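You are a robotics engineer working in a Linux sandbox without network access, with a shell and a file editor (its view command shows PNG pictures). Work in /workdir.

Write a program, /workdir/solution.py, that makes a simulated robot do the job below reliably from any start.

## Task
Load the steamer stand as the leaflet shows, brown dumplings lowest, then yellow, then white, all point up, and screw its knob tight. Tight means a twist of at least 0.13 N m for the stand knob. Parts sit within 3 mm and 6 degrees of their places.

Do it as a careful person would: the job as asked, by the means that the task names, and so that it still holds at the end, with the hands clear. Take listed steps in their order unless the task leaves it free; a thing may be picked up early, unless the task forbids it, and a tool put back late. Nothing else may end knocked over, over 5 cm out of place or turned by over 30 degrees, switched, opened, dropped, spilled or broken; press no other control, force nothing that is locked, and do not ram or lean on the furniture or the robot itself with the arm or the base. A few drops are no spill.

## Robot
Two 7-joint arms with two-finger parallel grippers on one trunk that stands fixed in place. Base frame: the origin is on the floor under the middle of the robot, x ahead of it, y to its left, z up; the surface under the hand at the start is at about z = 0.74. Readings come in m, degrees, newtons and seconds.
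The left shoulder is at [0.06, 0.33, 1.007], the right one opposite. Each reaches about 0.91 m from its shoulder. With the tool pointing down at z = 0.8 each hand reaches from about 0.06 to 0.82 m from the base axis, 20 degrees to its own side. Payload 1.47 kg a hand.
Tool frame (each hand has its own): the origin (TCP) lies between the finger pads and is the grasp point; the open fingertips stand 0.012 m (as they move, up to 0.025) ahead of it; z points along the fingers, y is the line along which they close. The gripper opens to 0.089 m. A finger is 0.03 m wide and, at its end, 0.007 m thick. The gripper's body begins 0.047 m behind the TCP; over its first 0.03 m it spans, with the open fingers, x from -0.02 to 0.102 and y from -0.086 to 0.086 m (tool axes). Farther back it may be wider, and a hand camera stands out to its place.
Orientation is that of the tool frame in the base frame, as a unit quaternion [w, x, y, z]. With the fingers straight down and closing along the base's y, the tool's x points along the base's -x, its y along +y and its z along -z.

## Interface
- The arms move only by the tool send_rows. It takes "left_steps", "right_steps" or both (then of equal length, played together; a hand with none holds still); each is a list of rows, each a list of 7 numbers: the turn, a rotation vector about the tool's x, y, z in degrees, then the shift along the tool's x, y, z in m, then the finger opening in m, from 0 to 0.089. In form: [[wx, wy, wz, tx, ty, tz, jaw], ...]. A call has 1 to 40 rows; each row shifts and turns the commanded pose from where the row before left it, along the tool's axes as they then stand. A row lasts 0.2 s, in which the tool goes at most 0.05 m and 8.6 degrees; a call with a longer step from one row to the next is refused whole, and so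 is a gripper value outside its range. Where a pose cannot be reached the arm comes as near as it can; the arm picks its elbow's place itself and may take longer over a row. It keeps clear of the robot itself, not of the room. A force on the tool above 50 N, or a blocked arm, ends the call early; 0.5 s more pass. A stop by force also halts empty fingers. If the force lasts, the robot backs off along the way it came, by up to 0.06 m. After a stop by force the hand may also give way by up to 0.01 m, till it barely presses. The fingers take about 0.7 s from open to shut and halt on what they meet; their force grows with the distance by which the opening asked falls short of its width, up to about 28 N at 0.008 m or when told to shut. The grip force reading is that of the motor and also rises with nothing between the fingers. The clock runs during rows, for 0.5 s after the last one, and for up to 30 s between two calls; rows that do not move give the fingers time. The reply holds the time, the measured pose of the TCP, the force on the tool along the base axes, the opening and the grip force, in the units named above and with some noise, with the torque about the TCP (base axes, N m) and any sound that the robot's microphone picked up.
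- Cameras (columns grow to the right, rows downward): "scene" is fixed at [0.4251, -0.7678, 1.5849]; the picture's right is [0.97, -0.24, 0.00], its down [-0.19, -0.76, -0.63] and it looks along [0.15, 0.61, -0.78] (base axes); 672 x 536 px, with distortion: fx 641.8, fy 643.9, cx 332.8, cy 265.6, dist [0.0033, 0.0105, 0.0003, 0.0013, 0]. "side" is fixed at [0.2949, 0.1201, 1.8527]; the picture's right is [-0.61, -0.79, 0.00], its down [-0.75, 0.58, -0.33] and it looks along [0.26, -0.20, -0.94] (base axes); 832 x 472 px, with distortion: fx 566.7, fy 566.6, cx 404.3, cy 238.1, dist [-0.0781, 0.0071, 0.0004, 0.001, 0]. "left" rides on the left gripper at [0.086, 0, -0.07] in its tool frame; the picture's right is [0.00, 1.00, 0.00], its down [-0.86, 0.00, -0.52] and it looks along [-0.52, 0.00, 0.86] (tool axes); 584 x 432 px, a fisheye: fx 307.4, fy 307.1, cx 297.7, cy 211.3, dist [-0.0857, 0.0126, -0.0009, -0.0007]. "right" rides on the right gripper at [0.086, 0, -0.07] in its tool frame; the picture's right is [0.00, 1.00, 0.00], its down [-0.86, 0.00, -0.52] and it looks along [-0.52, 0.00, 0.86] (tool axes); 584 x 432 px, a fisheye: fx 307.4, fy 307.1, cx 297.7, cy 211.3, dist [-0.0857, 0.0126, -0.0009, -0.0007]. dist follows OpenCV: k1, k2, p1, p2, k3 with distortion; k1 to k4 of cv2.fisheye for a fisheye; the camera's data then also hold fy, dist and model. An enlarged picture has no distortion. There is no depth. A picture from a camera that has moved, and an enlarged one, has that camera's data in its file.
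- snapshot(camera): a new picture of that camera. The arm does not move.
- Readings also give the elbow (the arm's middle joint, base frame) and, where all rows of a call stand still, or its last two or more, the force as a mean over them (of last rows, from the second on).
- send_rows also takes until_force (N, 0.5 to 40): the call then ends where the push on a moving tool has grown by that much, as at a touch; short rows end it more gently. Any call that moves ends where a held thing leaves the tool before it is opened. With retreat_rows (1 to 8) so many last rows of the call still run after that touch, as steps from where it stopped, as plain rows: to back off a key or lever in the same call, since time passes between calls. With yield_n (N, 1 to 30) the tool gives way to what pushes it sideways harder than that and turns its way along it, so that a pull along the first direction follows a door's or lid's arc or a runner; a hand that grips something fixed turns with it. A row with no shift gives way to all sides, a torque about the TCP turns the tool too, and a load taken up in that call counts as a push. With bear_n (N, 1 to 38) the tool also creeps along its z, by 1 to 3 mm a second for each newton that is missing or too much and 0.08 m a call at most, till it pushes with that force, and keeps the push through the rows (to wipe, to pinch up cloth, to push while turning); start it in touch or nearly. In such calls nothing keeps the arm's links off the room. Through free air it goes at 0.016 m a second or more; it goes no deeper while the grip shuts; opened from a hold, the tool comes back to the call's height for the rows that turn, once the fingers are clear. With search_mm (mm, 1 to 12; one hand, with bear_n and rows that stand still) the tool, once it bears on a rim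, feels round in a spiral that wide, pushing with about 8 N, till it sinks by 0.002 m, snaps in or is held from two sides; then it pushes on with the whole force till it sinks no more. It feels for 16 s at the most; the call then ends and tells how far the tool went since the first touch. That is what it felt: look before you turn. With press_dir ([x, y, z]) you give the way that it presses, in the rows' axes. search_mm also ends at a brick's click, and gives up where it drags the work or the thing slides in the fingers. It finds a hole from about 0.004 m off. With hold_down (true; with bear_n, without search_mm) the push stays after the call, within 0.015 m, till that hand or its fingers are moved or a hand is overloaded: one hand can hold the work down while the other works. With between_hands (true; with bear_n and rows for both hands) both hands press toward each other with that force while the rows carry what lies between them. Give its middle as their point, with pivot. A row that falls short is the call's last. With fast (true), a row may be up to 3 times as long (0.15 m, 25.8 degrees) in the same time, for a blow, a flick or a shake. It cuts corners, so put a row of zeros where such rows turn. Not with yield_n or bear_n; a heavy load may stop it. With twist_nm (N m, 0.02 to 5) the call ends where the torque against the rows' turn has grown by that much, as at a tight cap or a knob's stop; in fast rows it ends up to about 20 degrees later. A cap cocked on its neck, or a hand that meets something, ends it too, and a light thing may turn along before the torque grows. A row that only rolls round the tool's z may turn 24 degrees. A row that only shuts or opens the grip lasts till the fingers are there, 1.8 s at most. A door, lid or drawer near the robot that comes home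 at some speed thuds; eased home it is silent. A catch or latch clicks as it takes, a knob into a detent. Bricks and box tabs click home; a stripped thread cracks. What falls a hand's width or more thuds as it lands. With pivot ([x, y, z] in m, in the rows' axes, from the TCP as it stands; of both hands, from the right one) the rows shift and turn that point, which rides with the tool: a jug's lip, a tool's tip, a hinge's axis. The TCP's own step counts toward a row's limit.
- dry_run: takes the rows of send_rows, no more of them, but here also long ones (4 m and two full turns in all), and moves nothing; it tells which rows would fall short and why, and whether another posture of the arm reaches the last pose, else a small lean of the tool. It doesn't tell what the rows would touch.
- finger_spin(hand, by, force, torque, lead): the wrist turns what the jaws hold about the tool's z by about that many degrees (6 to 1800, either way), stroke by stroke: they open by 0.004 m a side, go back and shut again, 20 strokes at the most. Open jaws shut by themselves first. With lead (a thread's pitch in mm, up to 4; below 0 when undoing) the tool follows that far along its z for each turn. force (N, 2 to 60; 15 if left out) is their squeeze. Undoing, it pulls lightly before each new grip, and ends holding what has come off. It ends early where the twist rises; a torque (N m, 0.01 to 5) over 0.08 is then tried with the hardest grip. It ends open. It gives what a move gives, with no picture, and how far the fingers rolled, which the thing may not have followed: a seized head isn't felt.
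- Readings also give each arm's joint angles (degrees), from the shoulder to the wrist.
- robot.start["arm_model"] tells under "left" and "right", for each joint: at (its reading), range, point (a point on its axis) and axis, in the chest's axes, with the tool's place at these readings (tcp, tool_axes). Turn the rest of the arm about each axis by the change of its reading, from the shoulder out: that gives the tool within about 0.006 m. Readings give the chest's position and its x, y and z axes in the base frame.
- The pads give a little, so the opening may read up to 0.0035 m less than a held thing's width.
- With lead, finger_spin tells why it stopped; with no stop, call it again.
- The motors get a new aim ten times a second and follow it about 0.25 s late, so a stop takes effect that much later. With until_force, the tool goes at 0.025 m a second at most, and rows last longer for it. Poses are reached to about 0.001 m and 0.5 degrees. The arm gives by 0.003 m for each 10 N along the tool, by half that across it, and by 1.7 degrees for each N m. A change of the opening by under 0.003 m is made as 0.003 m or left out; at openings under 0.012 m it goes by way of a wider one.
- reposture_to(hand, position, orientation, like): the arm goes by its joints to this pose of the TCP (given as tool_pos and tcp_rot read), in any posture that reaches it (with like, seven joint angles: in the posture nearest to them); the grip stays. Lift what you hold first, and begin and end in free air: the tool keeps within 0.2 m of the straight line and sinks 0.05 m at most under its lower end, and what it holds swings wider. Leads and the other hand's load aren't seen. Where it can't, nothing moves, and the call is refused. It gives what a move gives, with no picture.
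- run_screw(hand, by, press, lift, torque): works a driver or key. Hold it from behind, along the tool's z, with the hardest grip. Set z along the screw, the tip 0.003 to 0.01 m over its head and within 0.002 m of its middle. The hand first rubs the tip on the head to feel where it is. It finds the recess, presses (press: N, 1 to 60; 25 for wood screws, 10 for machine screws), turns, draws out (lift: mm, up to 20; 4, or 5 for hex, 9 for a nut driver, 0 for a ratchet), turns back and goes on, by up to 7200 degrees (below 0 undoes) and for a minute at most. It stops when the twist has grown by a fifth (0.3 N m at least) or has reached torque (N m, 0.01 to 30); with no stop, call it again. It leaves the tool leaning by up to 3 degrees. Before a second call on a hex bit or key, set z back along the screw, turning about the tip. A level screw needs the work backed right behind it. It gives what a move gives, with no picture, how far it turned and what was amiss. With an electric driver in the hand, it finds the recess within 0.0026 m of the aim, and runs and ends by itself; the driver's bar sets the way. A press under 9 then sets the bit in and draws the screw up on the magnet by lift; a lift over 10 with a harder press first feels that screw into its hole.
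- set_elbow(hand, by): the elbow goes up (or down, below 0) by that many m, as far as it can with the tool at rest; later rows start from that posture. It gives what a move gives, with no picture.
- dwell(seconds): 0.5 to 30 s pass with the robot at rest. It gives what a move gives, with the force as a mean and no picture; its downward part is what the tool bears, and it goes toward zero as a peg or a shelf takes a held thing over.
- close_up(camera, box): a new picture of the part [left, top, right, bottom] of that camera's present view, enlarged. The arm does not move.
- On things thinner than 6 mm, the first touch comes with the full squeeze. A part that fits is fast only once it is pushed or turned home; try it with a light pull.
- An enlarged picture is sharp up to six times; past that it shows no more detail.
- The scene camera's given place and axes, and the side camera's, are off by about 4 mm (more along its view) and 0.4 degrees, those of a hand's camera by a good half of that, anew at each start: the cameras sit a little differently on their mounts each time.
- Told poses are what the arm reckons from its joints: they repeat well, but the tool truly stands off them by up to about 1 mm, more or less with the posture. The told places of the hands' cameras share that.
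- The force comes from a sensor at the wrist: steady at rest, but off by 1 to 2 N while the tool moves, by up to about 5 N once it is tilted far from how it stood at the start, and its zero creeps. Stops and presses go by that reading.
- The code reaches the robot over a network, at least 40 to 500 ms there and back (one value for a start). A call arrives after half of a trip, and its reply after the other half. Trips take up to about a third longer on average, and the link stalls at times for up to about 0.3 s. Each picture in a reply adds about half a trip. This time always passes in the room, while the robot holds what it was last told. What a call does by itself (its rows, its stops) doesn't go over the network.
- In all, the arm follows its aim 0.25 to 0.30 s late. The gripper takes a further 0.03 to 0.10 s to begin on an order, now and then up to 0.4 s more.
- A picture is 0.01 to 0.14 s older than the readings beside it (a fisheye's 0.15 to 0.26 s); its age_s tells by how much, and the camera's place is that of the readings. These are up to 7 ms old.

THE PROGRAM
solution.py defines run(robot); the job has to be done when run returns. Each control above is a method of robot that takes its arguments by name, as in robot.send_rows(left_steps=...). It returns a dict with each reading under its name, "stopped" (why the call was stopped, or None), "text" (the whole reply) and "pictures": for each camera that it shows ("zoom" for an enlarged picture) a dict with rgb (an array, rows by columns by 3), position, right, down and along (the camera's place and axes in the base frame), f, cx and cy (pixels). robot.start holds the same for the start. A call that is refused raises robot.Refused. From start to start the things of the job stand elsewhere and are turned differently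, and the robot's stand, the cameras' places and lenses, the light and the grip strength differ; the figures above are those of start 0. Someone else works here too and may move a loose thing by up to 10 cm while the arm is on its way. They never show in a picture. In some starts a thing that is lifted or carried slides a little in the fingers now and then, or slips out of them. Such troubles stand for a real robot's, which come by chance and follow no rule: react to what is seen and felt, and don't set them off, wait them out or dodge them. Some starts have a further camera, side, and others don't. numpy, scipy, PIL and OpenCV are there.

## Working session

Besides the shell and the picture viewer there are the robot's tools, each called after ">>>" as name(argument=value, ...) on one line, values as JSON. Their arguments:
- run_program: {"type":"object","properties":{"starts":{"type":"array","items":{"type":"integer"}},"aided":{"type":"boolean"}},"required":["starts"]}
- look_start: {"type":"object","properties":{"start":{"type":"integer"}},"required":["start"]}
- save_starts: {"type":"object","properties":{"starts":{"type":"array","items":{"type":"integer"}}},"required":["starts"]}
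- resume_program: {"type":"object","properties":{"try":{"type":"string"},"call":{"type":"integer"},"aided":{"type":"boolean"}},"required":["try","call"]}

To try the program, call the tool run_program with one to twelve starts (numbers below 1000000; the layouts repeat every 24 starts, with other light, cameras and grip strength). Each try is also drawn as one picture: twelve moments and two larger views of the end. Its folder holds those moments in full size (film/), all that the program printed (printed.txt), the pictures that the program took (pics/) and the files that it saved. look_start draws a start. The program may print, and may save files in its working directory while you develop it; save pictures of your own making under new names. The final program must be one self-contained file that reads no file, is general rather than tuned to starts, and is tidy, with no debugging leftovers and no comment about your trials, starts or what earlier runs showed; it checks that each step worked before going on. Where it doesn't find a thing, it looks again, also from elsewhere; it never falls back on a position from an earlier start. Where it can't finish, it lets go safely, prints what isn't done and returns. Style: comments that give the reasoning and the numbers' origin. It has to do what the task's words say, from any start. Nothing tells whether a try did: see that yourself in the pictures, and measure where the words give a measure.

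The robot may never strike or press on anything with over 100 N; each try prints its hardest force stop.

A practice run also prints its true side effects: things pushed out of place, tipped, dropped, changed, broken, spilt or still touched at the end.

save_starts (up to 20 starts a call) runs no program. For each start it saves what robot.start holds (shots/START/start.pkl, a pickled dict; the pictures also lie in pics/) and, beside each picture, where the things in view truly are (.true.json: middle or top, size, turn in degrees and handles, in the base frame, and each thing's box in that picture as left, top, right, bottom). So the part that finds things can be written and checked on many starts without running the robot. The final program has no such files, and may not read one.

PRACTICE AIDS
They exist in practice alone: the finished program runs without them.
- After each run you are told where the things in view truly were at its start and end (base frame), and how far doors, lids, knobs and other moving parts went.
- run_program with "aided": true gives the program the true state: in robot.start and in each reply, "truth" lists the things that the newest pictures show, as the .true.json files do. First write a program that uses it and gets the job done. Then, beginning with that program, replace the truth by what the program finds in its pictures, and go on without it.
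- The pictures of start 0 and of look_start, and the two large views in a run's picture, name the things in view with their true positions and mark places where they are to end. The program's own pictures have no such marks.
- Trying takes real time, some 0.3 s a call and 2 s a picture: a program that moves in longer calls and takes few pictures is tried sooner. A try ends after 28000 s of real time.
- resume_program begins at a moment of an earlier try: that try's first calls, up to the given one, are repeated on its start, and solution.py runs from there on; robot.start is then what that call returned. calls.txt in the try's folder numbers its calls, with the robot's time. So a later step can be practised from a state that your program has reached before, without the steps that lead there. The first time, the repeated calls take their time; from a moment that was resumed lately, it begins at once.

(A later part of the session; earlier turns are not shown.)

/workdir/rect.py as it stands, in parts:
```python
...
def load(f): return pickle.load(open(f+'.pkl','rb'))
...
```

```bash
cd /workdir && cat src/d_arm.py src/a_head.py
```

```text
def between(start, end, step, angle, least=1):
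    """The poses that divide the straight way from start to end, the last being end."""
    spin = turn_between(start[1], end[1])
    count = max(int(max(np.linalg.norm(end[0] - start[0]) / step, np.linalg.norm(spin) / angle) + 1), least)
    return [(start[0] + share * (end[0] - start[0]), start[1] @ turn(share * spin))
            for share in np.arange(1, count + 1) / count]


def azimuth_of(pose):
    return bearing(pose[1][:, 1]) + 90


def grip_pose(part, azimuth, lean=45):
    tcp, axes = corner_pose(part.shape.grip * UP, azimuth, part.shape.width, lean)
    tip = upright(part.axis).T
    return part.foot + tip @ tcp, tip @ axes


def in_hand(part, pose):
    """A part as a load, in the tool frame of that pose."""
    tcp, axes = pose
    return Part(part.kind, axes.T @ (part.foot - tcp), axis=axes.T @ part.axis, cup=part.cup - azimuth_of(pose))


# A dumpling as it sits in the fingers unless it has slid.
WELL_HELD = in_hand(Part("white", np.zeros(3)), grip_pose(Part("white", np.zeros(3)), 0))


def holding(load, foot, azimuth):
    """The pose in which a load stands upright with its underside at foot."""
    axes = tool_axes(azimuth)
    axes = upright(axes @ load.axis) @ axes
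    return foot - axes @ load.foot, axes


@lru_cache
def hand_points(gap):
    """The hand's faces as balls (x, y, z, radius) so close that the rod cannot pass between."""
    found = []
    for low, high in hand_boxes(gap):
        step, radius = (0.003, 0) if min(high - low) < 0.02 else (0.01, 0.005)
        low, high = low + 0.6 * radius, high - 0.6 * radius
        grid = np.stack(np.meshgrid(*[np.linspace(a, b, int((b - a) / step) + 2) for a, b in zip(low, high)]), -1)
        found.append(np.insert(grid[((grid == low) | (grid == high)).any(-1)], 3, radius, axis=1))
    return np.vstack(found)


class Chain:
    """Foresees an arm's joint angles, for many postures at once.

    The robot follows a straight way with the least turn of its joints. Where the upper arm
    is upright and the hand in line with the forearm, as they tend to be over this table,
    that can spin the shoulder to its end, and then the arm shakes hard.
    """

    def __init__(self, model, chest):
        self.at, self.axes, self.tool = np.array(model["at"]), np.array(model["axis"]), np.transpose(model["tool_axes"])
        self.points, self.tcp = np.add(model["point"], chest), np.add(model["tcp"], chest)
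        self.sense = np.sign(self.axes[0, 2])    # one arm counts its turns backward

    def step(self, joints, pose):
        """The joints after a step of Newton's method toward a pose, and how far off they were."""
        rot, shift, axes, points = np.eye(3)[None], np.zeros((len(joints), 3)), [], []
        for axis, point, change in zip(self.axes, self.points, (joints - self.at).T):
            points.append(shift + rot @ point)
            rot = rot @ turn(change[:, None] * axis)
            axes.append(rot @ axis)
            shift = points[-1] - rot @ point
        tcp = shift + rot @ self.tcp
        error = np.c_[pose[0] - tcp, Rotation.from_matrix(pose[1] @ (rot @ self.tool).transpose(0, 2, 1)).as_rotvec()]
        effect = np.concatenate([np.cross(axes, tcp - points), axes], 2).transpose(1, 0, 2)
        off = np.linalg.norm(error, axis=1)
        damping = (1e-5 + off ** 2)[:, None, None] * np.eye(6)
        change = effect @ np.linalg.solve(effect.transpose(0, 2, 1) @ effect + damping, error[..., None])
        return joints + np.degrees(change[..., 0]), off

    def follow(self, joints, poses):
        """For straight ways through these poses: how near the joints that turn a link about itself
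        get to their ends (1 at the end, more if a pose is out of reach), and how far all of them go.
        The third joint is the one that runs away, so it is given a wider margin."""
        twist, way, joints = 0, 0, np.atleast_2d(joints)
        for start, end in zip(poses, poses[1:]):
            for pose in between(start, end, 0.008, 2):
                last, (joints, off) = joints, self.step(self.step(joints, pose)[0], pose)
                twist = np.maximum(twist, (abs(joints[:, ::2]) / (175, 130, 175, 175)).max(1) + (off > 0.004))
                way += np.linalg.norm(joints - last, axis=1)
        return twist, way

    def posture_for(self, poses):
        """The posture at the first pose from which the way through the others is the calmest."""
        first = self.sense * bearing(poses[0][0] - self.points[0])
        joints = np.array([(first - elbow, 15 * lean, elbow, 130, wrist, bend, -wrist) for elbow, lean, (wrist, bend) in
                           product((-60, -30, 0, 30, 60), (-1, 1), ((0, -15), (-70, 25), (0, 25), (70, 25)))], float)
        for _ in range(25):
            joints, off = self.step(joints, poses[0])
        twist, way = self.follow(joints, poses)
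        return joints[np.argmin(way / 500 + twist + abs(joints[:, 2]) / 175 + (twist > CALM) + 100 * off)]


class Arm:
    """One arm with its gripper and camera."""

    def __init__(self, robot, side):
        self.robot, self.side = robot, side
        self.note(robot.start)
        self.chain = Chain(robot.start["arm_model"][side], robot.start["chest position"])
        self.shoulder = self.chain.points[0]
        self.jaw = min(self.gap, OPEN)
        self.calibrate(robot.start["pictures"][side])
        self.idle = self.force  # the force that is read while nothing is touched; it varies with the posture
        self.load = None    # the held part, in the tool frame
        self.source = None  # the pose in which it was picked up

    def note(self, reply):
        w, x, y, z = reply[self.side + "_tcp_rot"]
        self.axes = Rotation.from_quat([x, y, z, w]).as_matrix()
        self.tcp = np.array(reply[self.side + "_tool_pos"])
        self.force = np.array(reply[self.side + "_wrist_force"])
        self.torque = np.array(reply[self.side + "_wrist_torque"])
        self.gap = reply[self.side + "_finger_gap"]
        self.squeeze = reply[self.side + "_finger_force"]
        self.joints = reply[self.side + "_joint angles"]
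        self.reply = reply
        return reply

    @property
    def pose(self):
        return self.tcp, self.axes

    @property
    def azimuth(self):
        return azimuth_of(self.pose)

    def rows(self, poses, step, angle):
        rows, last = [], self.pose
        for goal in poses:
            if rows and np.allclose(goal[0], last[0]) and np.allclose(goal[1], last[1]):
                continue
            for pose in between(last, goal, step, angle):
                rows.append([*turn_between(last[1], pose[1]), *last[1].T @ (pose[0] - last[0]), self.jaw])
                last = pose
            rows.append([0, 0, 0, 0, 0, 0, self.jaw])    # so that the corner is not cut
        return rows

    def send(self, rows, **limits):
        """Plays rows; tells whether they all ran."""
        rows = np.array(rows, float).tolist()
        for first in range(0, len(rows), 40):
            if self.note(self.robot.send_rows(**{self.side + "_steps": rows[first:first + 40]}, **limits))["stopped"]:
                return False
        return True

    def move(self, *poses, step=0.04, **limits):
        """Goes straight from pose to pose and lets the arm settle; tells whether it got there."""
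        rows = self.rows(poses, step, 8)
        return self.send(rows + rows[-1:], **limits) and np.linalg.norm(self.tcp - poses[-1][0]) < 0.008

    def go(self, *poses, **options):
        if not self.move(*poses, **options):
            raise Mishap(f"the {self.side} hand did not get through ({self.reply['stopped'] or 'out of reach'})")

    def reaches(self, *poses):
        reply = self.robot.dry_run(**{self.side + "_steps": self.rows(poses, 0.2, 45)})
        return not any("would fall short" in key for key in reply)

    def grip(self, jaw):
        self.jaw = jaw
        self.send([[0, 0, 0, 0, 0, 0, jaw]])

    def rest(self):
        self.send([[0, 0, 0, 0, 0, 0, self.jaw]] * 3)

    def roll(self, degrees, rate, lead=0, **limits):
        """Turns about the tool's axis, rate degrees a row, going lead along it in all."""
        count = int(abs(degrees) / rate) + 1
        return self.send([[0, 0, degrees / count, 0, 0, lead / count, self.jaw]] * count, **limits)

    def inch(self, shift=(0, 0, 0), degrees=0):
        """A short step in the tool's axes and about its z, with still rows for a steady reading."""
        self.send([[0, 0, degrees / 2, *np.divide(shift, 2), self.jaw]] * 2 + [[0, 0, 0, 0, 0, 0, self.jaw]] * 2)

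    def press(self, push):
        """Steps till the hand presses straight down with that force; the arm gives by 0.7 mm a newton
        downward and by 0.2 across. It steps along with whatever pushes it aside, since 2 N on
        the rod rock the stand, which shakes the dumplings about."""
        for _ in range(6):
            excess = self.force - self.idle - push * UP
            if np.linalg.norm(excess) < 1 + 0.05 * push:
                break
            self.inch(self.axes.T @ np.clip(excess * (0.2, 0.2, 0.7), -4, 4) * MM)

    @property
    def rolled(self):
        """The last joint's angle, growing as a right-hand screw is driven."""
        return self.chain.sense * self.joints[6]

    def reposture(self, pose, *onward):
        """Goes to a pose by the joints, into a good posture for the way on from there."""
        x, y, z, w = Rotation.from_matrix(pose[1]).as_quat().tolist()
        self.note(self.robot.reposture_to(hand=self.side, position=pose[0].tolist(), orientation=[w, x, y, z],
                                          like=self.chain.posture_for([pose, *onward]).tolist()))

    def swing(self, pose):
        """How far the fingers point to the left of the line from the shoulder."""
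        return wrap(azimuth_of(pose) - bearing(pose[0] - self.shoulder))

    def wrist(self, pose):
        """The wrist joint lies 0.247 behind the TCP and 0.076 off the tool's axis, toward
        the shoulder (from the arm model); it gets 0.642 from the shoulder at most."""
        along = pose[1][:, 2]
        back = pose[0] - 0.247 * along
        side = self.shoulder - back
        side -= along * (side @ along)
        return back + 0.076 * side / np.linalg.norm(side)

    def strain(self, pose):
        """0 while the arm is comfortable, 1 where it is stretched or folded to its limit."""
        span = np.linalg.norm(self.wrist(pose) - self.shoulder)
        return max(0, (span - 0.595) / 0.047, (0.25 - span) / 0.08)

    def balls(self, pose, gap, load=None):
        """The hand, the wrist, the forearm's end and the load as balls, for clearance()."""
        tcp, axes = pose
        hand = hand_points(round(gap, 3))
        wrist = self.wrist(pose)
        joints = np.vstack([np.linspace(tcp - 0.19 * axes[:, 2], tcp - 0.27 * axes[:, 2], 3),
                            np.linspace(wrist, (wrist + self.shoulder) / 2 + 0.05 * UP, 6)])
        found = [np.column_stack([tcp + hand[:, :3] @ axes.T, hand[:, 3]]), np.insert(joints, 3, 0.055, axis=1)]
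        if load:
            ring = tcp + axes @ load.foot + 0.008 * UP + max(load.radius - 0.01, 0) * heading(np.arange(0, 360, 10))
            found.append(np.insert(ring, 3, 0.012, axis=1))
        return np.vstack(found)

    def calibrate(self, picture):
        """Fits the camera's mount to a picture of the open fingers; the told one serves till a fit succeeds."""
        self.lens, self.mount_axes = picture, self.axes.T @ camera_axes(picture)
        self.told = self.axes.T @ (picture["position"] - self.tcp)
        mount = fit_mount(View(picture, self.told, self.mount_axes), self.gap)
        self.fitted = mount is not None
        self.mount = mount if self.fitted else self.told

    def look(self, point, half):
        """An enlarged view of what lies within about half of point."""
        wide = View(self.lens, self.tcp + self.axes @ self.mount, self.axes @ self.mount_axes)
        size = self.lens["rgb"].shape[1::-1]
        reach = np.clip(self.lens["f"] * np.arctan(half / np.linalg.norm(point - wide.place)), 40, 200)
        middle = np.clip(wide.pixels(point), reach, np.array(size) - reach)
        box = [int(v) for v in (*middle - reach, *middle + reach)]
        picture = self.robot.close_up(camera=self.side, box=box)["pictures"]["zoom"]
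        self.axes = camera_axes(picture) @ self.mount_axes.T    # newer and finer than the readings
        self.tcp = picture["position"] - self.axes @ self.told
        view = View(picture, self.tcp + self.axes @ self.mount, camera_axes(picture), point)
        view.hide_hand(self.tcp, self.axes, self.gap)
        return view

    def held(self):
        """The held part in the base frame."""
        return Part(self.load.kind, self.tcp + self.axes @ self.load.foot, axis=self.axes @ self.load.axis,
                    cup=self.load.cup + self.azimuth)

    def holds(self):
        """A dumpling hardly keeps the fingers from their aim, but it loads their motor."""
        return self.gap > self.load.shape.width - 0.004 and self.squeeze > 0.35
"""Loads the steamer stand and screws its knob tight.

The leaflet's order, from below: three times a plate, three dumplings (brown, then yellow, then
white) and a sleeve; then the knob. Everything is found with the hands' cameras, first in a survey
from above and again from close by just before it is touched. Each step checks its own outcome.
After a mishap the hands are emptied, the table is surveyed anew and the step begins again.

Lengths are in metres unless they are multiplied by MM, and angles are in degrees. A pose is a
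pair (TCP, matrix whose columns are the tool's axes) in the base frame. The sizes of the steamer's
parts and of the hand were measured in pictures. A score of a fit runs from 0 to 1; its limits
lie between what the thing itself scores and what wood, trays and glints do.
"""
from dataclasses import dataclass, field, replace
from functools import lru_cache
from itertools import islice, product

import cv2
import numpy as np
from scipy import ndimage
from scipy.optimize import least_squares
from scipy.spatial.distance import cdist
from scipy.spatial.transform import Rotation
from scipy.stats import siegelslopes

MM = 0.001
UP = np.array([0.0, 0.0, 1.0])
OPEN = 0.089

# Heights, measured in pictures and by touch; they belong to the table and the steamer.
TABLE, TRAY, RIM = 0.740, 0.744, 0.752      # the table, a tray's floor, a tray's rim
BOSS, ROD_TOP = 0.754, 0.899                # where the first plate rests, where the rod ends
STOREY = 0.044                              # a plate and a sleeve, 22 mm each
FACE = 0.012                                # a plate's face over its underside
CUP_OUT, CUP_DEPTH = 0.0375, 0.0095         # a cup's distance from the rod, and its depth
PLAY = 0.005                                # a dumpling's 3 mm of play in it, and the error of measuring
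KNOB_REST = 0.891                           # the knob's underside as it sits on the thread's start
HOLD = 12                                   # newtons that keep the stand from turning under 0.3 N m
HOVER = 0.045 * UP                          # from a grip to where the hand is clear of the parts
CALM = 0.85                                 # the share of a joint's range that leaves a safe margin
SWING = 30                                  # the hand points this far aside, to keep the wrist bent
COLOURS = ("brown", "yellow", "white")
NAMES = {"plate": "plate", "sleeve": "sleeve", "knob": "knob", **{colour: colour + " dumpling" for colour in COLOURS}}


class Stuck(Exception):
    """The job cannot go on."""


class Mishap(Exception):
    """A step went wrong in a way that another look and another try may mend."""


@dataclass
class Shape:
    profile: tuple  # the outline as (radius, height) in mm, from the underside up
    grip: float     # how far over the underside the pads' low corners go
    width: float    # the opening that is read while it is held
    jaw: float      # the opening to ask for
    tilts: tuple    # the angles at which it can come to rest on a level surface
    sure: float     # the least score of a close look from above while it stands upright


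# A dumpling is widest 6 mm over its underside and narrows from there on, so the pads have to
# reach below that. An opening of 29 mm holds it with 1 to 3 N, well under the 7 N that dent.
DUMPLING = Shape(((12, 0), (15.8, 6), (14.8, 14), (9, 21), (1, 31.5)), 0.0015, 0.0297, 0.029, (0, 59, 99, 130), 0.2)
SHAPES = {"plate": Shape(((65, 0), (65, 15), (8, 15), (8, 22)), 0.0135, 0.0156, 0, (0,), 0),    # held by its hub
          "sleeve": Shape(((8, 0), (8, 22)), 0.006, 0.0156, 0, (0, 90), 0.5),
          "knob": Shape(((14.7, 0), (14.7, 23), (12, 28)), 0.008, 0.030, 0, (0, 90, 180), 0.4),
          **dict.fromkeys(COLOURS, DUMPLING)}


def heading(degrees):
    """The level unit vector(s) at that angle from the base's x axis."""
    a = np.radians(degrees)
    return np.stack([np.cos(a), np.sin(a), 0 * a], -1)


def leaning(tilt, azimuth):
    """The unit vector that leans by tilt from the vertical toward azimuth."""
    return heading(azimuth) * np.sin(np.radians(tilt)) + UP * np.cos(np.radians(tilt))


def bearing(vector):
    return float(np.degrees(np.arctan2(vector[1], vector[0])))


def wrap(degrees, period=360):
    return (degrees + period / 2) % period - period / 2


def at_height(point, z):
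    return np.array([point[0], point[1], z])


def apart(a, b):
    """Level distance between points."""
    return np.linalg.norm((np.asarray(a)[..., :2] - np.asarray(b)[..., :2]), axis=-1)


def turn(degrees):
    """The matrix of a rotation vector in degrees."""
    return Rotation.from_rotvec(np.radians(degrees)).as_matrix()


def turn_between(start, end):
    """The rotation vector, in degrees and in start's axes, that leads to end."""
    return np.degrees(Rotation.from_matrix(start.T @ end).as_rotvec())


def upright(axis):
    """The least rotation that stands an axis upright."""
    return turn(tilt_of(axis) * heading(bearing(axis) - 90))


def tilt_of(axis):
    return float(np.degrees(np.arctan2(np.hypot(axis[0], axis[1]), axis[2])))


def tool_axes(azimuth, lean=45):
    """Fingers leaning from the vertical toward azimuth, closing level, the camera on top."""
    along = leaning(180 - lean, azimuth)
    across = heading(azimuth - 90)
    return np.column_stack([np.cross(across, along), across, along])


def finger_reach(gap):
    """How far the fingertips stand ahead of the TCP: they swing on 55 mm links, from
    12 mm when open to 25 mm when nearly shut."""
    return np.sqrt(0.055 ** 2 - ((gap - 0.018) / 2) ** 2) - 0.030


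def corner_pose(point, azimuth, gap, lean=45):
    """The pose (TCP, axes) with the pads' low corners either side of point.

    Leaning 45 degrees, the hand reaches into a cup beside the rod and in among the
    dumplings, and its camera looks straight down on what it holds.
    """
    axes = tool_axes(azimuth, lean)
    return point - axes @ (-0.015, 0, finger_reach(gap)), axes


def moved(pose, by):
    return pose[0] + by, pose[1]


def over(pose, floor, gap):
    """The pose, raised if need be till the fingertips are 1.2 mm over the height floor."""
    corners = np.array(list(product((-0.015, 0.015), (-gap / 2 - 0.008, gap / 2 + 0.008), [finger_reach(gap)])))
    return moved(pose, max(0, floor + 0.0012 - (pose[0] + corners @ pose[1].T)[:, 2].min()) * UP)


def hand_boxes(gap):
    """The hand as boxes (low corner, high corner) in the tool frame, measured in pictures."""
    g, z = gap / 2 / MM, finger_reach(gap) / MM
    boxes = [((-22, -55, -170), (28, 55, -47)),     # body
             ((-56, -25, -121), (-22, 25, -83)),    # block under the body
             ((77, -13, -100), (111, 13, -67))]     # camera
    for x, y0, y1, z0, z1 in ((15, g, g + 8, z - 13, z), (15, g, g + 14, z - 40, z - 13),
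                              (20, g, g + 42, -65, z - 40)):
        boxes += [((-x, y0, z0), (x, y1, z1)), ((-x, -y1, z0), (x, -y0, z1))]
    return np.array(boxes) * MM
```

```bash
cd /workdir && cat src/d_scene.py && cat exp/log.py build.sh ed.py harness.py && sed -n 266,316p src/e_job.py
```

```text
def posts(points, radius, top):
    """Obstacles are upright cylinders that stand on the table: rows of x, y, radius, top."""
    points = np.atleast_2d(points)
    return np.column_stack(np.broadcast_arrays(points[:, 0], points[:, 1], radius, top))


def clearance(balls, obstacles):
    """The least distance of balls (rows of x, y, z, radius) from obstacles, up to 5 cm."""
    low, high = (balls[:, :3] - balls[:, 3:]).min(0) - 0.05, (balls[:, :3] + balls[:, 3:]).max(0) + 0.05
    near = obstacles[(obstacles[:, 3] > low[2]) & np.all(obstacles[:, :2] + obstacles[:, 2:3] > low[:2], 1)
                     & np.all(obstacles[:, :2] - obstacles[:, 2:3] < high[:2], 1)]
    balls = balls[balls[:, 2] - balls[:, 3] < near[:, 3].max(initial=0) + 0.05]
    beside = cdist(balls[:, :2], near[:, :2]) - near[:, 2]
    above = balls[:, 2:3] - near[:, 3]
    gaps = np.hypot(np.maximum(beside, 0), np.maximum(above, 0)) + np.minimum(np.maximum(beside, above), 0)
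    return (gaps - balls[:, 3:]).min(initial=0.05)


class Scene:
    """What is known of the table."""

    def __init__(self):
        self.bounds, self.trays = None, []
        self.rims = self.leaflet = np.zeros((0, 4))    # as obstacles
        self.stand = None   # the rod's foot
        self.plates = 0     # how many are on the rod
        self.cup = None     # the bearing of one of their cups
        self.filled = set()     # which cups of the top plate hold a dumpling
        self.knob_on = False
        self.loose = {**dict.fromkeys(SHAPES, 3), "knob": 1}    # how many of each must lie about
        self.seen = []      # whatever looked like a loose part, the surest first
        self.missed = []    # places at which a close look found nothing

    @property
    def face(self):
        """The height of the top plate's face."""
        return BOSS + FACE + STOREY * (self.plates - 1)

    @property
    def parts(self):
        """The loose parts: of each kind the surest, as many as there must be."""
        return [part for kind, count in self.loose.items()
                for part in [part for part in self.seen if part.kind == kind][:count]]

    def take_away(self, part):
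        self.seen.remove(part)
        self.loose[part.kind] -= 1

    def set_filled(self, cup, filled):
        """A dumpling counts either as sitting in its cup or as loose."""
        self.loose[COLOURS[self.plates - 1]] += (cup in self.filled) - filled
        self.filled = self.filled | {cup} if filled else self.filled - {cup}

    def cups(self):
        return at_height(self.stand, self.face - CUP_DEPTH) + CUP_OUT * heading(self.cup + np.arange(0, 360, 120))

    def floor(self, point):
        """The point of the table or the tray under that point."""
        inside = any(cv2.pointPolygonTest(corners, (float(point[0]), float(point[1])), False) > 0
                     for corners in self.trays)
        return at_height(point, TRAY if inside else TABLE)

    def on_plate(self, part):
        return self.plates and apart(part.middle, self.stand) < 0.066

    def obstacles(self, without=None):
        found = [self.rims, self.leaflet]
        for part in self.parts + [Part("white", self.cups()[k]) for k in self.filled]:
            if part is not without:
                found += [posts(ring.mean(0), radius * MM + MM, ring[:, 2].max() + MM)
                          for ring, (radius, _) in zip(part.rings(), part.shape.profile)]
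        if self.stand is not None:
            found += [posts(self.stand, 0.003, ROD_TOP), posts(self.stand, 0.06, TRAY + 0.003),
                      posts(self.stand, 0.015, ROD_TOP + 0.02 if self.knob_on else BOSS)]
        if self.plates:
            found += [posts(self.stand, 0.065, self.face), posts(self.stand, 0.008, self.face + 0.01),
                      posts(self.stand + 0.064 * heading(np.arange(0, 360, 3)), 0.001, self.face + 0.003)]
        return np.vstack(found)

    def hidden(self, view, point):
        """Whether the leaflet, whose drawings look like parts, or the stand is in the way."""
        screens = self.leaflet
        if not self.plates or apart(point, self.stand) > 0.06 or point[2] < self.face - 0.01:
            screens = np.vstack([screens, posts(self.stand, 0.06, self.face + 0.015 if self.plates else BOSS + 0.005)])
        sight = np.linspace(point + 0.012 * UP, view.place, 60)
        return clearance(np.column_stack([sight, np.zeros(60)]), screens) < 0

    def find_furniture(self, views):
        self.bounds, self.trays = find_table(views), find_trays(views)
        self.rims = np.vstack([posts(np.linspace(a, b, 80), 0.003, RIM) for corners in self.trays
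                               for a, b in zip(corners, np.roll(corners, 1, 0))] + [np.zeros((0, 4))])
        foot = find_leaflet(views)
        if foot is not None:    # a tent 0.19 deep and 0.265 high, whose front rises at 60 degrees
            back = heading(bearing(foot[1] - foot[0]) - 90)
            self.leaflet = np.vstack([posts(np.linspace(*foot, 43) + depth * back, 0.008,
                                            TABLE + min(0.015 + 1.73 * depth, 0.27))
                                      for depth in np.arange(0, 0.2, 0.012)])

    def find_stack(self, patches):
        """Looks for the top plate in patches at its height; tells whether it was there."""
        found = [plate for patch in patches for plate in find_plates(patch)
                 if abs(plate.foot[2] + FACE - self.face) < 0.007 and apart(plate.foot, self.stand) < 0.125]
        if found:
            plate = max(found, key=lambda plate: plate.score)
            self.stand = at_height(plate.foot, TABLE)
            self.cup += wrap(plate.cup - self.cup, 120)
        return bool(found)

    def find_bare_stand(self, patches, plates):
        """Looks for the stand's round foot; tells whether it was there."""
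        found = [peak for patch in patches for peak in patch.peaks(patch.roundness(0.0595, least=0.8), 0.5, 0.05)
                 if all(apart(peak[0], plate.foot) > 0.06 for plate in plates)]
        if found:
            self.stand = at_height(max(found, key=lambda peak: peak[1])[0], TABLE)
        return bool(found)

    def search(self, views, places, kinds, axes=(UP,)):
        """Whatever looks like a part of these shapes, with one of these axes, within 3 cm of
        these places. A part's look changes with the line of sight, so it is drawn anew for each."""
        found = []
        for place in places:
            near = [view for view in views if view.sample(ring_of(place, 0, 0.04), view.free).mean() > 0.3
                    and not self.hidden(view, place)]
            near = sorted(near, key=lambda view: apart(view.place, place))[:4]
            patches = [Patch(view, place + 0.013 * UP, 0.06, 1400) for view in near]
            for kind, axis in product(kinds, axes) if near else ():
                for part in match(patches, resting(kind, place, axis), 0.031, least=1.4):
                    if part.score > 0.17 and bool(self.on_plate(part)) == (place[2] > RIM):
                        found += [replace(part, kind=kind) for kind in kinds_for(near, part)]
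        known = [self.stand] + [self.cups()[cup] for cup in self.filled]
        return [part for part in found if apart(part.middle, known).min() > 0.017]

    def keep(self, found):
        """Keeps the surest of the parts that claim one place."""
        self.seen = []
        for part in sorted(found, key=lambda part: (part.kind != "plate", -self.trust(part))):
            if all(apart(part.middle, other.middle) > (0.06 if other.kind == "plate" else 0.022)
                   for other in self.seen):
                self.seen.append(part)

    def trust(self, part):
        return part.score * 0.7 ** sum(apart(part.foot, place) < 0.012 for place in self.missed)

    def read(self, views):
        """Finds everything in views of the whole table; tells whether the stand was there."""
        def patches(z, scale=None):
            return [Patch(view, at_height(view.aim, z), 0.24, scale) for view in views]

        self.find_furniture(views)
        plates = [plate for patch in patches(TRAY + FACE) for plate in find_plates(patch)]
        if not (self.find_stack(patches(self.face)) if self.plates
                else self.find_bare_stand(patches(TRAY, 800), plates)):
            return False
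        plates = [plate for plate in plates if apart(plate.foot, self.stand) > 0.03]
        squares = product(*[np.arange(low + 0.01, high + 0.01, 0.06) for low, high in self.bounds.T])
        table, top = [self.floor(square) for square in squares], []
        if self.plates:
            top = list(at_height(self.stand, self.face - 0.006) + 0.04 * heading(self.cup + np.arange(0, 360, 60)))
        self.keep(plates + self.search(views, table + top, ("white", "sleeve", "knob")))
        # On the table a toppled dumpling or knob still passes for an upright one, but not so
        # a sleeve, nor a dumpling in a cup.
        for kinds, places in ((("sleeve",), table + top), (COLOURS, top)):
            sure = [part.kind for part in self.seen if self.trust(part) > 0.3]
            if any(sure.count(kind) < self.loose[kind] for kind in kinds):
                azimuths = np.arange(0, 360 if kinds is COLOURS else 180, 22.5)
                self.keep(self.seen + self.search(views, places, kinds[:1], leaning(90, azimuths)))
        return True

    def free_spots(self):
        """Places on the table's front half with room for a small part, and a cost for each:
        it is best where much is free and a tray's rim would stop what rolls."""
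        obstacles, found = self.obstacles(), []
        (front, right), (_, left) = self.bounds
        for spot in product(np.arange(front + 0.06, 0.7, 0.025), np.arange(right + 0.08, left - 0.08, 0.025)):
            spot = self.floor(spot)
            room = clearance(np.array([[*spot, 0]]), obstacles)
            if room > 0.028:
                found.append((spot, 60 * (0.05 - room) + (spot[2] == TABLE)))
        return found

import pickle as _pk, sys as _sys, time as _tm
_N=[0]; _TAG=['']; _TR=[[]]; _F=open('log.txt','w'); _C=[0,0.0]
def _fmt(x):
    if isinstance(x,Part): return '<%s %s s%.2f tilt%.1f%s%s>'%(x.kind,_fmt(x.foot),x.score,tilt_of(x.axis),' cup%.1f'%x.cup if x.kind=='plate' else '',' c%.2f'%x.clear if hasattr(x,'clear') else '')
    if isinstance(x,(np.ndarray,list,tuple)): return '['+' '.join(_fmt(v) for v in x)+']'
    if isinstance(x,(float,np.floating)): return '%.4f'%x if abs(x)<2 else '%.1f'%x
    return str(x)[:90]
def _log(*a):
    _F.write('%d %.0fs v%d '%(_C[0],_C[1],_N[0])+' '.join(_fmt(x) for x in a)+'\n'); _F.flush()
def _near(P):
    T=[t for t in _TR[0] if apart(t['centre'],P)<.03 and 'stand'!=t['name'][-5:]]
    return min(T,key=lambda t:np.linalg.norm(np.array(t['centre'])-P)) if T else None
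def _jlog(self,*a):
    ex=[]
    for x in a:
        if isinstance(x,Part) and a[0] in('examine','placed','load','knob','pose','turned'):
            c=x.middle; t=_near(c)
            ex=['| truth',t['name'],np.round((c-t['centre'])*1e3,1).tolist().__str__(),'tilt',t['tilt']] if t else []
    _log(*a,*ex)
Job.log=_jlog
class log: colours=(); clear=0
_fn=find_near
def find_near(view,part,within,across=None):
    log.clear=0; r=_fn(view,part,within,across)
    if part.kind!='plate':
        _log('near',_sys._getframe(1).f_code.co_name,part.kind,r is not None,[r.score if r else 0.],log.colours,float(log.clear))
    return r
_look=Arm.look
def _logged(self,point,half):
    v=_look(self,point,half); _N[0]+=1
    tag=_TAG[0] or _sys._getframe(1).f_code.co_name
    rd={k:x for k,x in self.reply.items() if k not in('pictures','text','truth')}
    _pk.dump(dict(picture=v.picture,place=v.place,axes=v.axes,tcp=self.tcp,R=self.axes,gap=self.gap,read=rd,truth=_TR[0],point=point,half=half,side=self.side,mount=self.mount,load=self.load and dict(vars(self.load))),open('v%03d_%s.pkl'%(_N[0],tag),'wb'))
    return v
Arm.look=_logged
_ARMS=[]; _LAST=[None]; _ai=Arm.__init__
def _init(s,*a): _ai(s,*a); _ARMS.append(s)
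Arm.__init__=_init
class _Spy:
    def __init__(s,r): s.r=r; s.start=r.start; s.Refused=r.Refused
    def __getattr__(s,n):
        def f(**k):
            r=getattr(s.r,n)(**k); _C[0]+=1; _C[1]=r.get('time_s',_C[1])
            _LAST[0]=r.get('truth') or _LAST[0]
            if n in('close_up','snapshot'): _TR[0]=r.get('truth',[])
            if r.get('stopped') and 'as much as was asked' not in r['stopped']: _log('STOPPED',r['stopped'][:90],r['stopped'][90:180])
            for a in _ARMS:
                if a.load and n=='send_rows' and r.get('truth') and a.jaw<.031:
                    w,x,y,z=r[a.side+'_tcp_rot']; R=Rotation.from_quat([x,y,z,w]).as_matrix(); t=np.array(r[a.side+'_tool_pos'])
                    c=t+R@a.load.middle
                    T=[u for u in r['truth'] if a.load.kind in u['name'] and 'stand' not in u['name']]
                    if T:
                        u=min(T,key=lambda u:np.linalg.norm(u['centre']-c)); e=(u['centre']-c)*1e3
                        if np.linalg.norm(e)>3.5 or u['tilt']>5: _log('SLID',a.load.kind,np.round(e).tolist().__str__(),'tilt',u['tilt'],'at',t,r[a.side+'_finger_gap'],r[a.side+'_finger_force'])
            for key in r:
                if 'sound' in key or 'heard' in key or 'short' in key: _F.write('%d KEY %s %s %s\n'%(_C[0],key,r['text'][29:170].replace('\n',';') if n=='dry_run' else r[key],[np.round(a.joints).astype(int).tolist() for a in _ARMS if a.side+'_steps' in k] if n=='dry_run' else ''))
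            return r
        return f
_run=run
def run(robot):
    try: _run(_Spy(robot))
    finally:
        _log('END cpu %.0f'%_tm.process_time())
        if _LAST[0]: _pk.dump(_LAST[0],open('last_truth.pk','wb'))
def _rel(a,c):
    T=[t for t in a.reply.get('truth',[]) if c in t['name']]
    if not T: return None
    p=a.tcp+a.axes@(-.015,0,finger_reach(a.gap)); t=min(T,key=lambda t:np.linalg.norm(t['centre']-p)); e=(t['centre']-p)*1e3
    return '(%.1f %.1f %.1f) tilt%d'%(e@heading(a.azimuth),e@heading(a.azimuth+90),e[2],t['tilt'])
def _yaw(a): return [t['yaw'] for t in a.reply.get('truth',[]) if t['name'].endswith('stand')]
def _errs(a):
    T=a.reply.get('truth',[]); P=[t for t in T if 'plate' in t['name']]; out={}
    for t in T:
        if 'dumpling' not in t['name']: continue
        c=np.array(t['centre']); p=[p for p in P if apart(p['centre'],c)<.05 and 0<c[2]-p['centre'][2]<.012]
        if not p: continue
        p=p[0]; cups=np.array(p['centre'])+CUP_OUT*heading(p['yaw']+90+np.arange(0,360,120)); k=apart(cups,c).argmin()
        out[t['name'][0],int(round(wrap(bearing(cups[k]-p['centre'])-95)/120))]=np.hypot(*(c-cups[k])[:2])*1e3
    return ' '.join('%s%.1f'%(k[0],v) for k,v in sorted(out.items()))
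#!/bin/sh
cd /workdir; cat src/a_head.py src/b_view.py src/c_find.py src/d_scene.py src/d_arm.py src/e_job.py > all.py
if [ "$1" = dev ]; then cat all.py exp/log.py > solution.py; else grep -v '^ *self\.log(\|^ *log\.[a-z]* = ' all.py > solution.py; fi
[ -n "$2" ] && cat $2 >> solution.py
python3 -c "import ast;ast.parse(open('solution.py').read())"; wc -l solution.py
def sub(f,a,b):
    f='/workdir/src/'+f+'.py'; s=open(f).read(); assert s.count(a)==1,(f,a,s.count(a)); open(f,'w').write(s.replace(a,b))
def cut(f,a,z,b):
    """replace from marker a up to (not including) marker z"""
    f='/workdir/src/'+f+'.py'; s=open(f).read(); assert s.count(a)==1,(f,a,s.count(a)); i=s.index(a); j=s.index(z,i+1); open(f,'w').write(s[:i]+b+s[j:])
import sys,pickle,time
import kin
src=''.join(open(f'/workdir/src/{f}.py').read() for f in 'a_head b_view c_find d_scene d_arm e_job'.split()); exec(src)
class log: pass
_rel=_yaw=_errs=lambda *a:0
import os; SW=eval(os.environ.get('SW','1,0')); CALM=float(os.environ.get('CALM',.85)); J3=int(os.environ.get('J3',130))
np.set_printoptions(precision=2,suppress=True,linewidth=200)
class Fake:
    class Refused(Exception): pass
    def __init__(s,n):
        s.start=dict(pickle.load(open(f'shots/{n%16}/start.pkl','rb'))); s.q={h:np.array(s.start[h+'_joint angles']) for h in('left','right')}
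        s.pose={h:kin.fk(h,s.q[h])[:2] for h in s.q}; s.gap={h:.089 for h in s.q}; s.start.update(s.reply()); s.rec=[]; s.rep=[]; s.strokes=0; s.calls=0; s.sw=[]; s.hops=[]
    def reply(s,stopped=None):
        r=dict(stopped=stopped)
        for h in s.q:
            x,y,z,w=Rotation.from_matrix(s.pose[h][1]).as_quat()
            r.update({h+'_tool_pos':s.pose[h][0],h+'_tcp_rot':[w,x,y,z],h+'_wrist_force':[0,0,0],h+'_wrist_torque':[0,0,0],h+'_finger_gap':s.gap[h],h+'_finger_force':2,h+'_joint angles':list(s.q[h]),h+'_elbow':kin.fk(h,s.q[h])[3][3]})
        return r
    def ik(s,h,q,pose,n=3):
        for _ in range(n):
            x,R,J,pt=kin.fk(h,q); e=np.r_[pose[0]-x,Rotation.from_matrix(pose[1]@R.T).as_rotvec()]
            if np.linalg.norm(e)<2e-4: break
            d=J.T@np.linalg.solve(J@J.T+1e-5*np.eye(6),e); q=q+np.degrees(d*min(1,.25/np.linalg.norm(d)))
        return q,np.linalg.norm(e),J,pt
    def play(s,h,rows):
        q,p,out=s.q[h],s.pose[h],[]
        for r in rows:
            g=(p[0]+p[1]@r[3:6],p[1]@turn(r[:3]))
            for m in between(p,g,.012,3):
                q,e,J,pt=s.ik(h,q,m,6); out.append([*q,e,np.linalg.svd(J)[1][-1],pt[3][2]])
            p=g
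        return q,p,np.array(out)
    def dry_run(s,**k):
        (key,rows),=k.items(); o=s.play(key[:-6],rows)[2]
        return {'would fall short':1} if o[:,7].max()>.003 or abs(o[:,:7]).max()>200 else {}
    def send_rows(s,until_force=None,twist_nm=None,**k):
        (key,rows),=k.items(); h=key[:-6]; q0=s.q[h]; s.q[h],s.pose[h],o=s.play(h,rows); s.calls+=1
        f=sys._getframe(1); names=[]
        while f: names.append(f.f_code.co_name); f=f.f_back
        tag='>'.join(n for n in names[:names.index('one')][::-1] if n not in('mv','<module>','run','attempt','send','move','go','one','try_routes','<genexpr>','fill_plate','worker','_bootstrap','mapstar','__init__','_launch','_Popen','start','Pool','_repopulate_pool','_repopulate_pool_static'))
        s.rec.append((tag,h,abs(o[:,[0,2,4]]).max(),abs(o[:,6]).max(),o[:,8].min(),o[-1,8],np.linalg.norm(np.diff(np.vstack([q0,o[:,:7]]),axis=0),axis=1).sum(),o[:,9].min(),o[:,7].max(),q0,s.q[h]))
        a=s.job.left if h=='left' else s.job.right
        s.gap[h]=max(rows[-1][6],s.width)
        if twist_nm: s.strokes+=1
        return s.reply('twist' if s.strokes>=3 and twist_nm else None)
    def set_elbow(s,hand,by):
        q=s.q[hand]; z=lambda q:kin.fk(hand,q)[3][3][2]; goal=z(q)+by; q0=q
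        for _ in range(200):
            n=np.linalg.svd(kin.fk(hand,q)[2])[2][-1]*2; c=max((q+n,q-n),key=lambda c:np.sign(by)*z(c)); c=s.ik(hand,c,s.pose[hand])[0]
            if (z(c)-z(q))*by<=0 or abs(c[::2]).max()>170: break
            q=c
            if (z(q)-goal)*by>0: break
        s.q[hand]=q; s.rep.append((np.linalg.norm(q-q0),0)); s.sw.append(log.sw); s.calls+=1; return s.reply()
    def reposture_to(s,hand,position,orientation,like):
        w,x,y,z=orientation; pose=(np.array(position),Rotation.from_quat([x,y,z,w]).as_matrix()); q0=s.q[hand]
        s.q[hand],e,_,_=s.ik(hand,np.array(like,float),pose,60); assert e<.003,(pose,like)
        if np.linalg.norm(pose[0]-s.pose[hand][0])<.01: s.rep.append((np.linalg.norm(s.q[hand]-q0),np.linalg.norm(kin.fk(hand,(q0+s.q[hand])/2)[0]-pose[0])))
        else: s.rep.append((-1,0))
        f=sys._getframe(1); names=[]
        while f: names.append(f.f_code.co_name); f=f.f_back
        s.hops.append((names[1],names[2],bool(getattr(s.job,hand).load) and getattr(s.job,hand).load.kind,q0,s.q[hand],s.pose[hand],pose,hand))
        s.pose[hand]=pose; s.calls+=1; return s.reply()
SC=pickle.load(open('scenes.pk','rb'))
def find_near(view,part,within,across=None): return replace(part,score=1,foot=part.foot+(sys._getframe(1).f_code.co_name=="off_cup")*at_height(np.random.normal(0,.0014,3),0).clip(-.003,.003))
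def find_rod(view,near,within): return near,1
Arm.look=lambda *a:None
def _cal(s,p): s.mount=0; s.fitted=True
Arm.calibrate=_cal
Job.see_stack=lambda *a:None; Job.last_twist=lambda *a:True
Job.log=lambda s,*a:s.robot.bad.append(str(a[1])) if a[0]=='MISHAP' else None
_mv=Arm.move
def mv(s,*poses,**k):
    if s.load and k.get('until_force')==8 and s.tcp[2]-poses[0][0][2]>.009 and sys._getframe(1).f_code.co_name=='thread': poses=(moved(poses[0],.009*UP),)
    return _mv(s,*poses,**k)
Arm.move=mv
_pick=Job.pick
def pick(s,arm,part,pose): s.robot.width=part.shape.width; _pick(s,arm,part,pose)
Job.pick=pick
def one(name):
    n=int(name.split('start')[1]); R=Fake(n); R.width=0; R.bad=[]; job=R.job=Job(R); d=dict(SC[name]); d['seen']=[Part(**p) for p in d['seen']]
    S=Scene.__new__(Scene); vars(S).update(d); S.loose=dict(S.loose)
    def fake_scene(views): return S
    fake_scene.read=S.read=lambda v:True
    globals()['Scene_']=fake_scene
    job.survey=(lambda sv:lambda:(setattr(job,'scene',S),sv()))(job.survey)
    t0=time.process_time()
    import io,contextlib
    with contextlib.redirect_stdout(io.StringIO()): job.run()
    return name,R.rec,R.rep,R.bad,time.process_time()-t0,R.calls,R.hops
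if __name__=='__main__':
    from multiprocessing import Pool
    res=Pool(2).map(one,list(SC)[:int(sys.argv[1])],1); pickle.dump(res,open('harness.pk','wb'))
    for name,rec,rep,bad,t,calls,hops in res:
        X=np.array([r[2:9] for r in rec]); th=[r[6] for r in rec if r[0].endswith('thread')]; P=np.array([r for r in rep if r[0]>=0]+[(0,0)]); w=X[:,0].argmax()
        print(name[9:],'max j %.0f (%s) n>130: %d'%(X[w,0],rec[w][1][0]+rec[w][0][-32:],(X[:,0]>130).sum()),'smin %.3f'%X[:,2].min(),'thread dq %.0f'%max(th+[0]),'elbow %.2f'%X[:,5].min(),'hops',sum(h[0]=='travel' for h in hops),[h[2] for h in hops if h[2]],'calls',calls,'cpu %.0f'%t,bad[:3])
        (arm, pose, the lean at which to set it down). Between the leans of -35 and 65 degrees
        neither the camera nor the gripper's body comes lower than the fingertips. Beside a
        tray's rim, the fingers may stay over it, if the part's middle does so too."""
        ways, leans = [], range(-35, 66, 5)
        point = part.foot + 0.01 * part.axis
        for arm, swing, lean in product(self.arms, range(-120, 121, 8), (-35, -25, 0, 25, 45, 55, 65)):
            axes = tool_axes(bearing(part.foot - arm.shoulder) + swing, lean)
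            axis = axes.T @ part.axis
            if abs(axis[1]) < 0.7:    # from up to 45 degrees, the closing pads turn it in line
                rest, last = min((tilt_of(tool_axes(0, last) @ axis), last) for last in leans)
                cost = min(rest, 70) / 8 + 30 * axis[1] ** 2 + 2 * (arm is self.left) + (last < 0)
                for extra, lowest in enumerate([floor] + [RIM + MM] * int(floor < RIM < point[2] - MM)):
                    pose = point - (finger_reach(part.shape.width) - 0.009) * axes[:, 2], axes
                    pose = over(pose, lowest, part.shape.width)
                    ways.append((arm, [pose, moved(pose, HOVER)], part.shape.width + 0.016, cost + 3 * extra,
                                 (arm, pose, last)))
        return self.best_way(sorted(ways, key=lambda way: way[3]), floor, 0.005, part)[1]

    def plan_setting_down(self, arm, lean):
        """The pose in which the held part rests on a free spot, or None."""
        ways = []
        for (spot, cost), swing in product(self.scene.free_spots(), (0, -35, 35)):
            axes = tool_axes(bearing(spot - arm.shoulder) + swing, lean)
            pose = resting(arm.load.kind, spot, axes @ arm.load.axis).foot - axes @ arm.load.foot, axes
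            pose = over(pose, spot[2], arm.gap)
            ways.append((arm, [pose], arm.gap + 0.016, cost + 3 * apart(spot, arm.tcp), pose))
        return self.best_way(sorted(ways, key=lambda way: way[3]), TRAY, 0.015, load=arm.load)[1]

    def set_right(self, arm, part):
        """Looks at a doubtful part from several sides. Gives it if it stands upright on the
        table after all, and None if it is not there. A part that is toppled, or astray on the
        plate, is stood on a free spot, and the step has to begin again."""
        scene = self.scene
        floors = scene.face - np.linspace(CUP_DEPTH, 0, 3) if scene.on_plate(part) else [scene.floor(part.middle)[2]]
        views = self.look_round(arm, part)
        seen = find_pose(views, part, floors) if views else None
        self.log("pose", seen, seen and bearing(seen.axis), len(views))
        if seen is None or (tilt_of(seen.axis) < 1 and not scene.on_plate(part)):
            return seen
        part.foot, part.axis = seen.foot, seen.axis
        way = self.plan_turn(part, floors[-1])
        if way is None:
            raise Mishap(f"a fallen {NAMES[part.kind]} is out of reach")
        arm, pose, lean = way
        self.log("turn", arm.side, bearing(pose[1][:, 1]) + 90, 180 - tilt_of(pose[1][:, 2]), lean)
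        self.pick(arm, part, pose)
        self.put_down(arm, self.plan_setting_down(arm, lean) or pose)
        raise Mishap(f"a fallen {NAMES[part.kind]} had to be set right")

    def clear_up(self):
        """Deals with the parts that have fallen onto the plate, or are known to lie."""
```

```bash
cd /workdir && ls runs | tail -15; cat runs/051_start21/printed.txt; ls runs/051_start21; tail -30 runs/051_start21/calls.txt | cut -c1-250; cat chk.py; cat t47.py; cat mkscenes.py
```

```text
048_start75
049_start74
049_start75
049_start78
049_start79
050_start16
050_start17
050_start18
050_start19
050_start20
051_start101
051_start108
051_start21
051_start22
051_start23
Looking again: a brown dumpling does not sit right.
Looking again: a white dumpling does not sit right.
Looking again: it found no way there; nothing moved.
Looking again: the left hand finds no free way.
Looking again: the left hand finds no free way.
Looking again: the left hand finds no free way.
Looking again: the left hand finds no free way.
Looking again: the left hand finds no free way.
Looking again: the left hand finds no free way.
Looking again: the left hand finds no free way.
Looking again: the left hand finds no free way.
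Looking again: it found no way there; nothing moved.
Looking again: the left hand finds no free way.
Looking again: the left hand finds no free way.
Looking again: the left hand finds no free way.
Not done: the knob.
calls.txt
film
film.png
pics
printed.txt
solution.py
977 1659.5 s close_up
978 1661.3 s reposture_to
979 1663.0 s reposture_to
980 1663.2 s dry_run
981 1665.3 s send_rows
982 1665.5 s close_up
983 1665.8 s dry_run
984 1668.3 s send_rows
985 1668.5 s close_up
986 1668.8 s dry_run
987 1671.3 s send_rows
988 1671.5 s close_up
989 1671.8 s dry_run
990 1674.7 s send_rows
991 1674.9 s close_up
992 1675.2 s dry_run
993 1677.7 s send_rows
994 1677.9 s close_up
995 1678.2 s dry_run
996 1680.7 s send_rows
997 1680.9 s close_up
998 1704.1 s reposture_to
999 1704.4 s dry_run
1000 1708.7 s send_rows
1001 1708.9 s close_up
1002 1709.2 s close_up
1003 1710.1 s dry_run
1004 1712.6 s send_rows
1005 1715.3 s reposture_to
1006 1718.9 s reposture_to
# rows: start | plates (x y yaw) low..top | brown, yellow, white (x y), all mm
import numpy as np,sys
for l in open('ends.txt'):
    s,P,D=l.split('|'); P=np.array(P.split(),float).reshape(3,3); D=np.array(D.split(),float).reshape(3,3,2); out=[]
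    for p,d in zip(P,D):
        a=np.radians(p[2]+90+np.arange(0,360,120)); cups=p[:2]+37.5*np.c_[np.cos(a),np.sin(a)]
        e=np.linalg.norm(d[:,None]-cups,axis=2); assert len(set(e.argmin(1)))==3; out+=list(e.min(1))
    y=(P[:,2]-P[0,2]+60)%120-60
    print(s,'dumplings off',np.round(out,1),'max %.1f'%max(out),'plate yaw spread',np.ptp(y))
from dev import *
import os
def errs(T):
    P=[t for t in T if 'plate' in t['name']]; out={}
    for t in T:
        if 'dumpling' not in t['name']: continue
        c=np.array(t['centre']); p=[p for p in P if apart(p['centre'],c)<.05 and 0<c[2]-p['centre'][2]<.012]
        if not p: continue
        p=p[0]; cups=np.array(p['centre'])+CUP_OUT*heading(p['yaw']+90+np.arange(0,360,120)); k=apart(cups,c).argmin()
        b=bearing(cups[k]-p['centre']); e=(c-cups[k])*1e3
        out[t['name'][0],int(round(wrap(b-95)/120))]=(e@heading(b),e@heading(b+90),t['tilt'])
    return out
allf=[]
for run in sorted(glob.glob('runs/'+sys.argv[1])):
    H={}
    for f in sorted(glob.glob(run+'/v*.pkl')):
        d=pickle.load(open(f,'rb'))
        for k,e in errs(d['truth']).items(): H.setdefault(k,[]).append((f[len(run)+1:-4],e))
    F=errs(pickle.load(open(run+'/last_truth.pk','rb')))
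    print(run)
    for k,h in H.items():
        E=np.array([e[:2] for _,e in h]); last=np.array(F[k][:2]) if k in F else E[-1]
        allf.append(np.r_[E[:3].mean(0),E[-4:].mean(0),last])
        if max(np.hypot(*last),np.hypot(*E[-4:].mean(0)))>2.1: print('  ',k,'end',last.round(1),' '.join('%s:%.0f,%.0f'%(n[1:9],*e[:2]) for n,e in h[:3]+h[3::max(1,len(h)//6)]))
A=np.array(allf); print(len(A),'mean',A.mean(0).round(2),'std',A.std(0).round(2)); print(np.sort(np.hypot(A[:,0],A[:,1]))[-14:].round(1)); print(np.sort(np.hypot(A[:,2],A[:,3]))[-14:].round(1))
from dev import *
out={}
for r in ['034_start25','034_start28','034_start29','034_start30','033_start24','033_start27','027_start26']+['016_start%d'%s for s in (32,33,35,37,38)]:
    try:
        fs=(G(r+'/v*survey') or G(r+'/v*'))[:10]; V=[new(f) for f in fs]; S=Scene(V); ok=S.read(V)
        d=dict(vars(S)); d['seen']=[dict(vars(p)) for p in S.parts]; out[r]=d; print(r,ok,len(S.parts),S.stand,flush=True)
    except Exception as e: print(r,'ERR',repr(e))
pickle.dump(out,open('scenes.pk','wb'))
```

```bash
cd /workdir && cat > t49.py <<'EOF'
import json,glob,numpy as np
for n in range(24):
    fs=glob.glob(f'shots/{n}/pics/*scene.true.json')
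    if not fs: continue
    T=json.load(open(fs[0])); T=T if isinstance(T,list) else T.get('things',T)
    s=[t for t in T if t['name'].endswith('stand')]
    if not s: print(n,'none'); continue
    c=np.array(s[0].get('centre') or s[0].get('middle'))
    print(n,c[:2].round(3),round(min(np.hypot(c[0]-.06,c[1]-.33),np.hypot(c[0]-.06,c[1]+.33)),3))
EOF
python3 t49.py; cat ends.txt | cut -c1-60
```

```text
0 [ 0.645 -0.067] 0.641
1 [0.628 0.048] 0.634
2 [0.664 0.071] 0.657
3 [ 0.551 -0.021] 0.58
4 [0.61  0.127] 0.586
5 [0.594 0.107] 0.579
6 [0.608 0.077] 0.604
7 [0.557 0.131] 0.535
8 [0.648 0.028] 0.661
9 [0.529 0.09 ] 0.527
10 [0.568 0.082] 0.565
11 [0.681 0.068] 0.674
12 [0.62  0.078] 0.614
13 [0.609 0.01 ] 0.635
14 [ 0.66  -0.049] 0.663
15 [0.65  0.143] 0.619
16|571 -66 -129 572 -66 -130 572 -66 -132|577 -28 536 -79 60
17|591 -84 -130 590 -84 -130 590 -84 -10|597 -47 619 -107 55
18|644 -21 -123 644 -21 -122 644 -21 -123|645 16 675 -41 611
19|609 -101 -126 609 -100 -126 609 -100 -126|612 -64 640 -12
20|615 16 -123 615 16 -123 615 17 -123|646 -3 618 55 581 1 6
21|695 13 -121 695 13 -122 695 13 -122|696 51 728 -6 662 -4 
22|616 64 -121 616 65 -122 616 64 -124|583 45 649 44 617 101
23|626 117 -113 626 117 -114 626 117 -115|662 102 622 155 59
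101|595 105 -118 595 105 -119 595 105 -121|628 89 594 143 56
108|620 76 -116 620 75 -117 620 75 122|617 113 590 55 654 60
```

>>> save_starts(starts=[16,17,18,19,20,21,22,23])

```text
shots/16: start.pkl, pics/000_scene.true.json, pics/000_right.true.json, pics/000_left.true.json, pics/000_side.true.json
shots/17: start.pkl, pics/000_scene.true.json, pics/000_right.true.json, pics/000_left.true.json, pics/000_side.true.json
shots/18: start.pkl, pics/000_scene.true.json, pics/000_right.true.json, pics/000_left.true.json, pics/000_side.true.json
shots/19: start.pkl, pics/000_scene.true.json, pics/000_right.true.json, pics/000_left.true.json, pics/000_side.true.json
shots/20: start.pkl, pics/000_scene.true.json, pics/000_right.true.json, pics/000_left.true.json, pics/000_side.true.json
shots/21: start.pkl, pics/000_scene.true.json, pics/000_right.true.json, pics/000_left.true.json, pics/000_side.true.json
shots/22: start.pkl, pics/000_scene.true.json, pics/000_right.true.json, pics/000_left.true.json, pics/000_side.true.json
shots/23: start.pkl, pics/000_scene.true.json, pics/000_right.true.json, pics/000_left.true.json, pics/000_side.true.json
```

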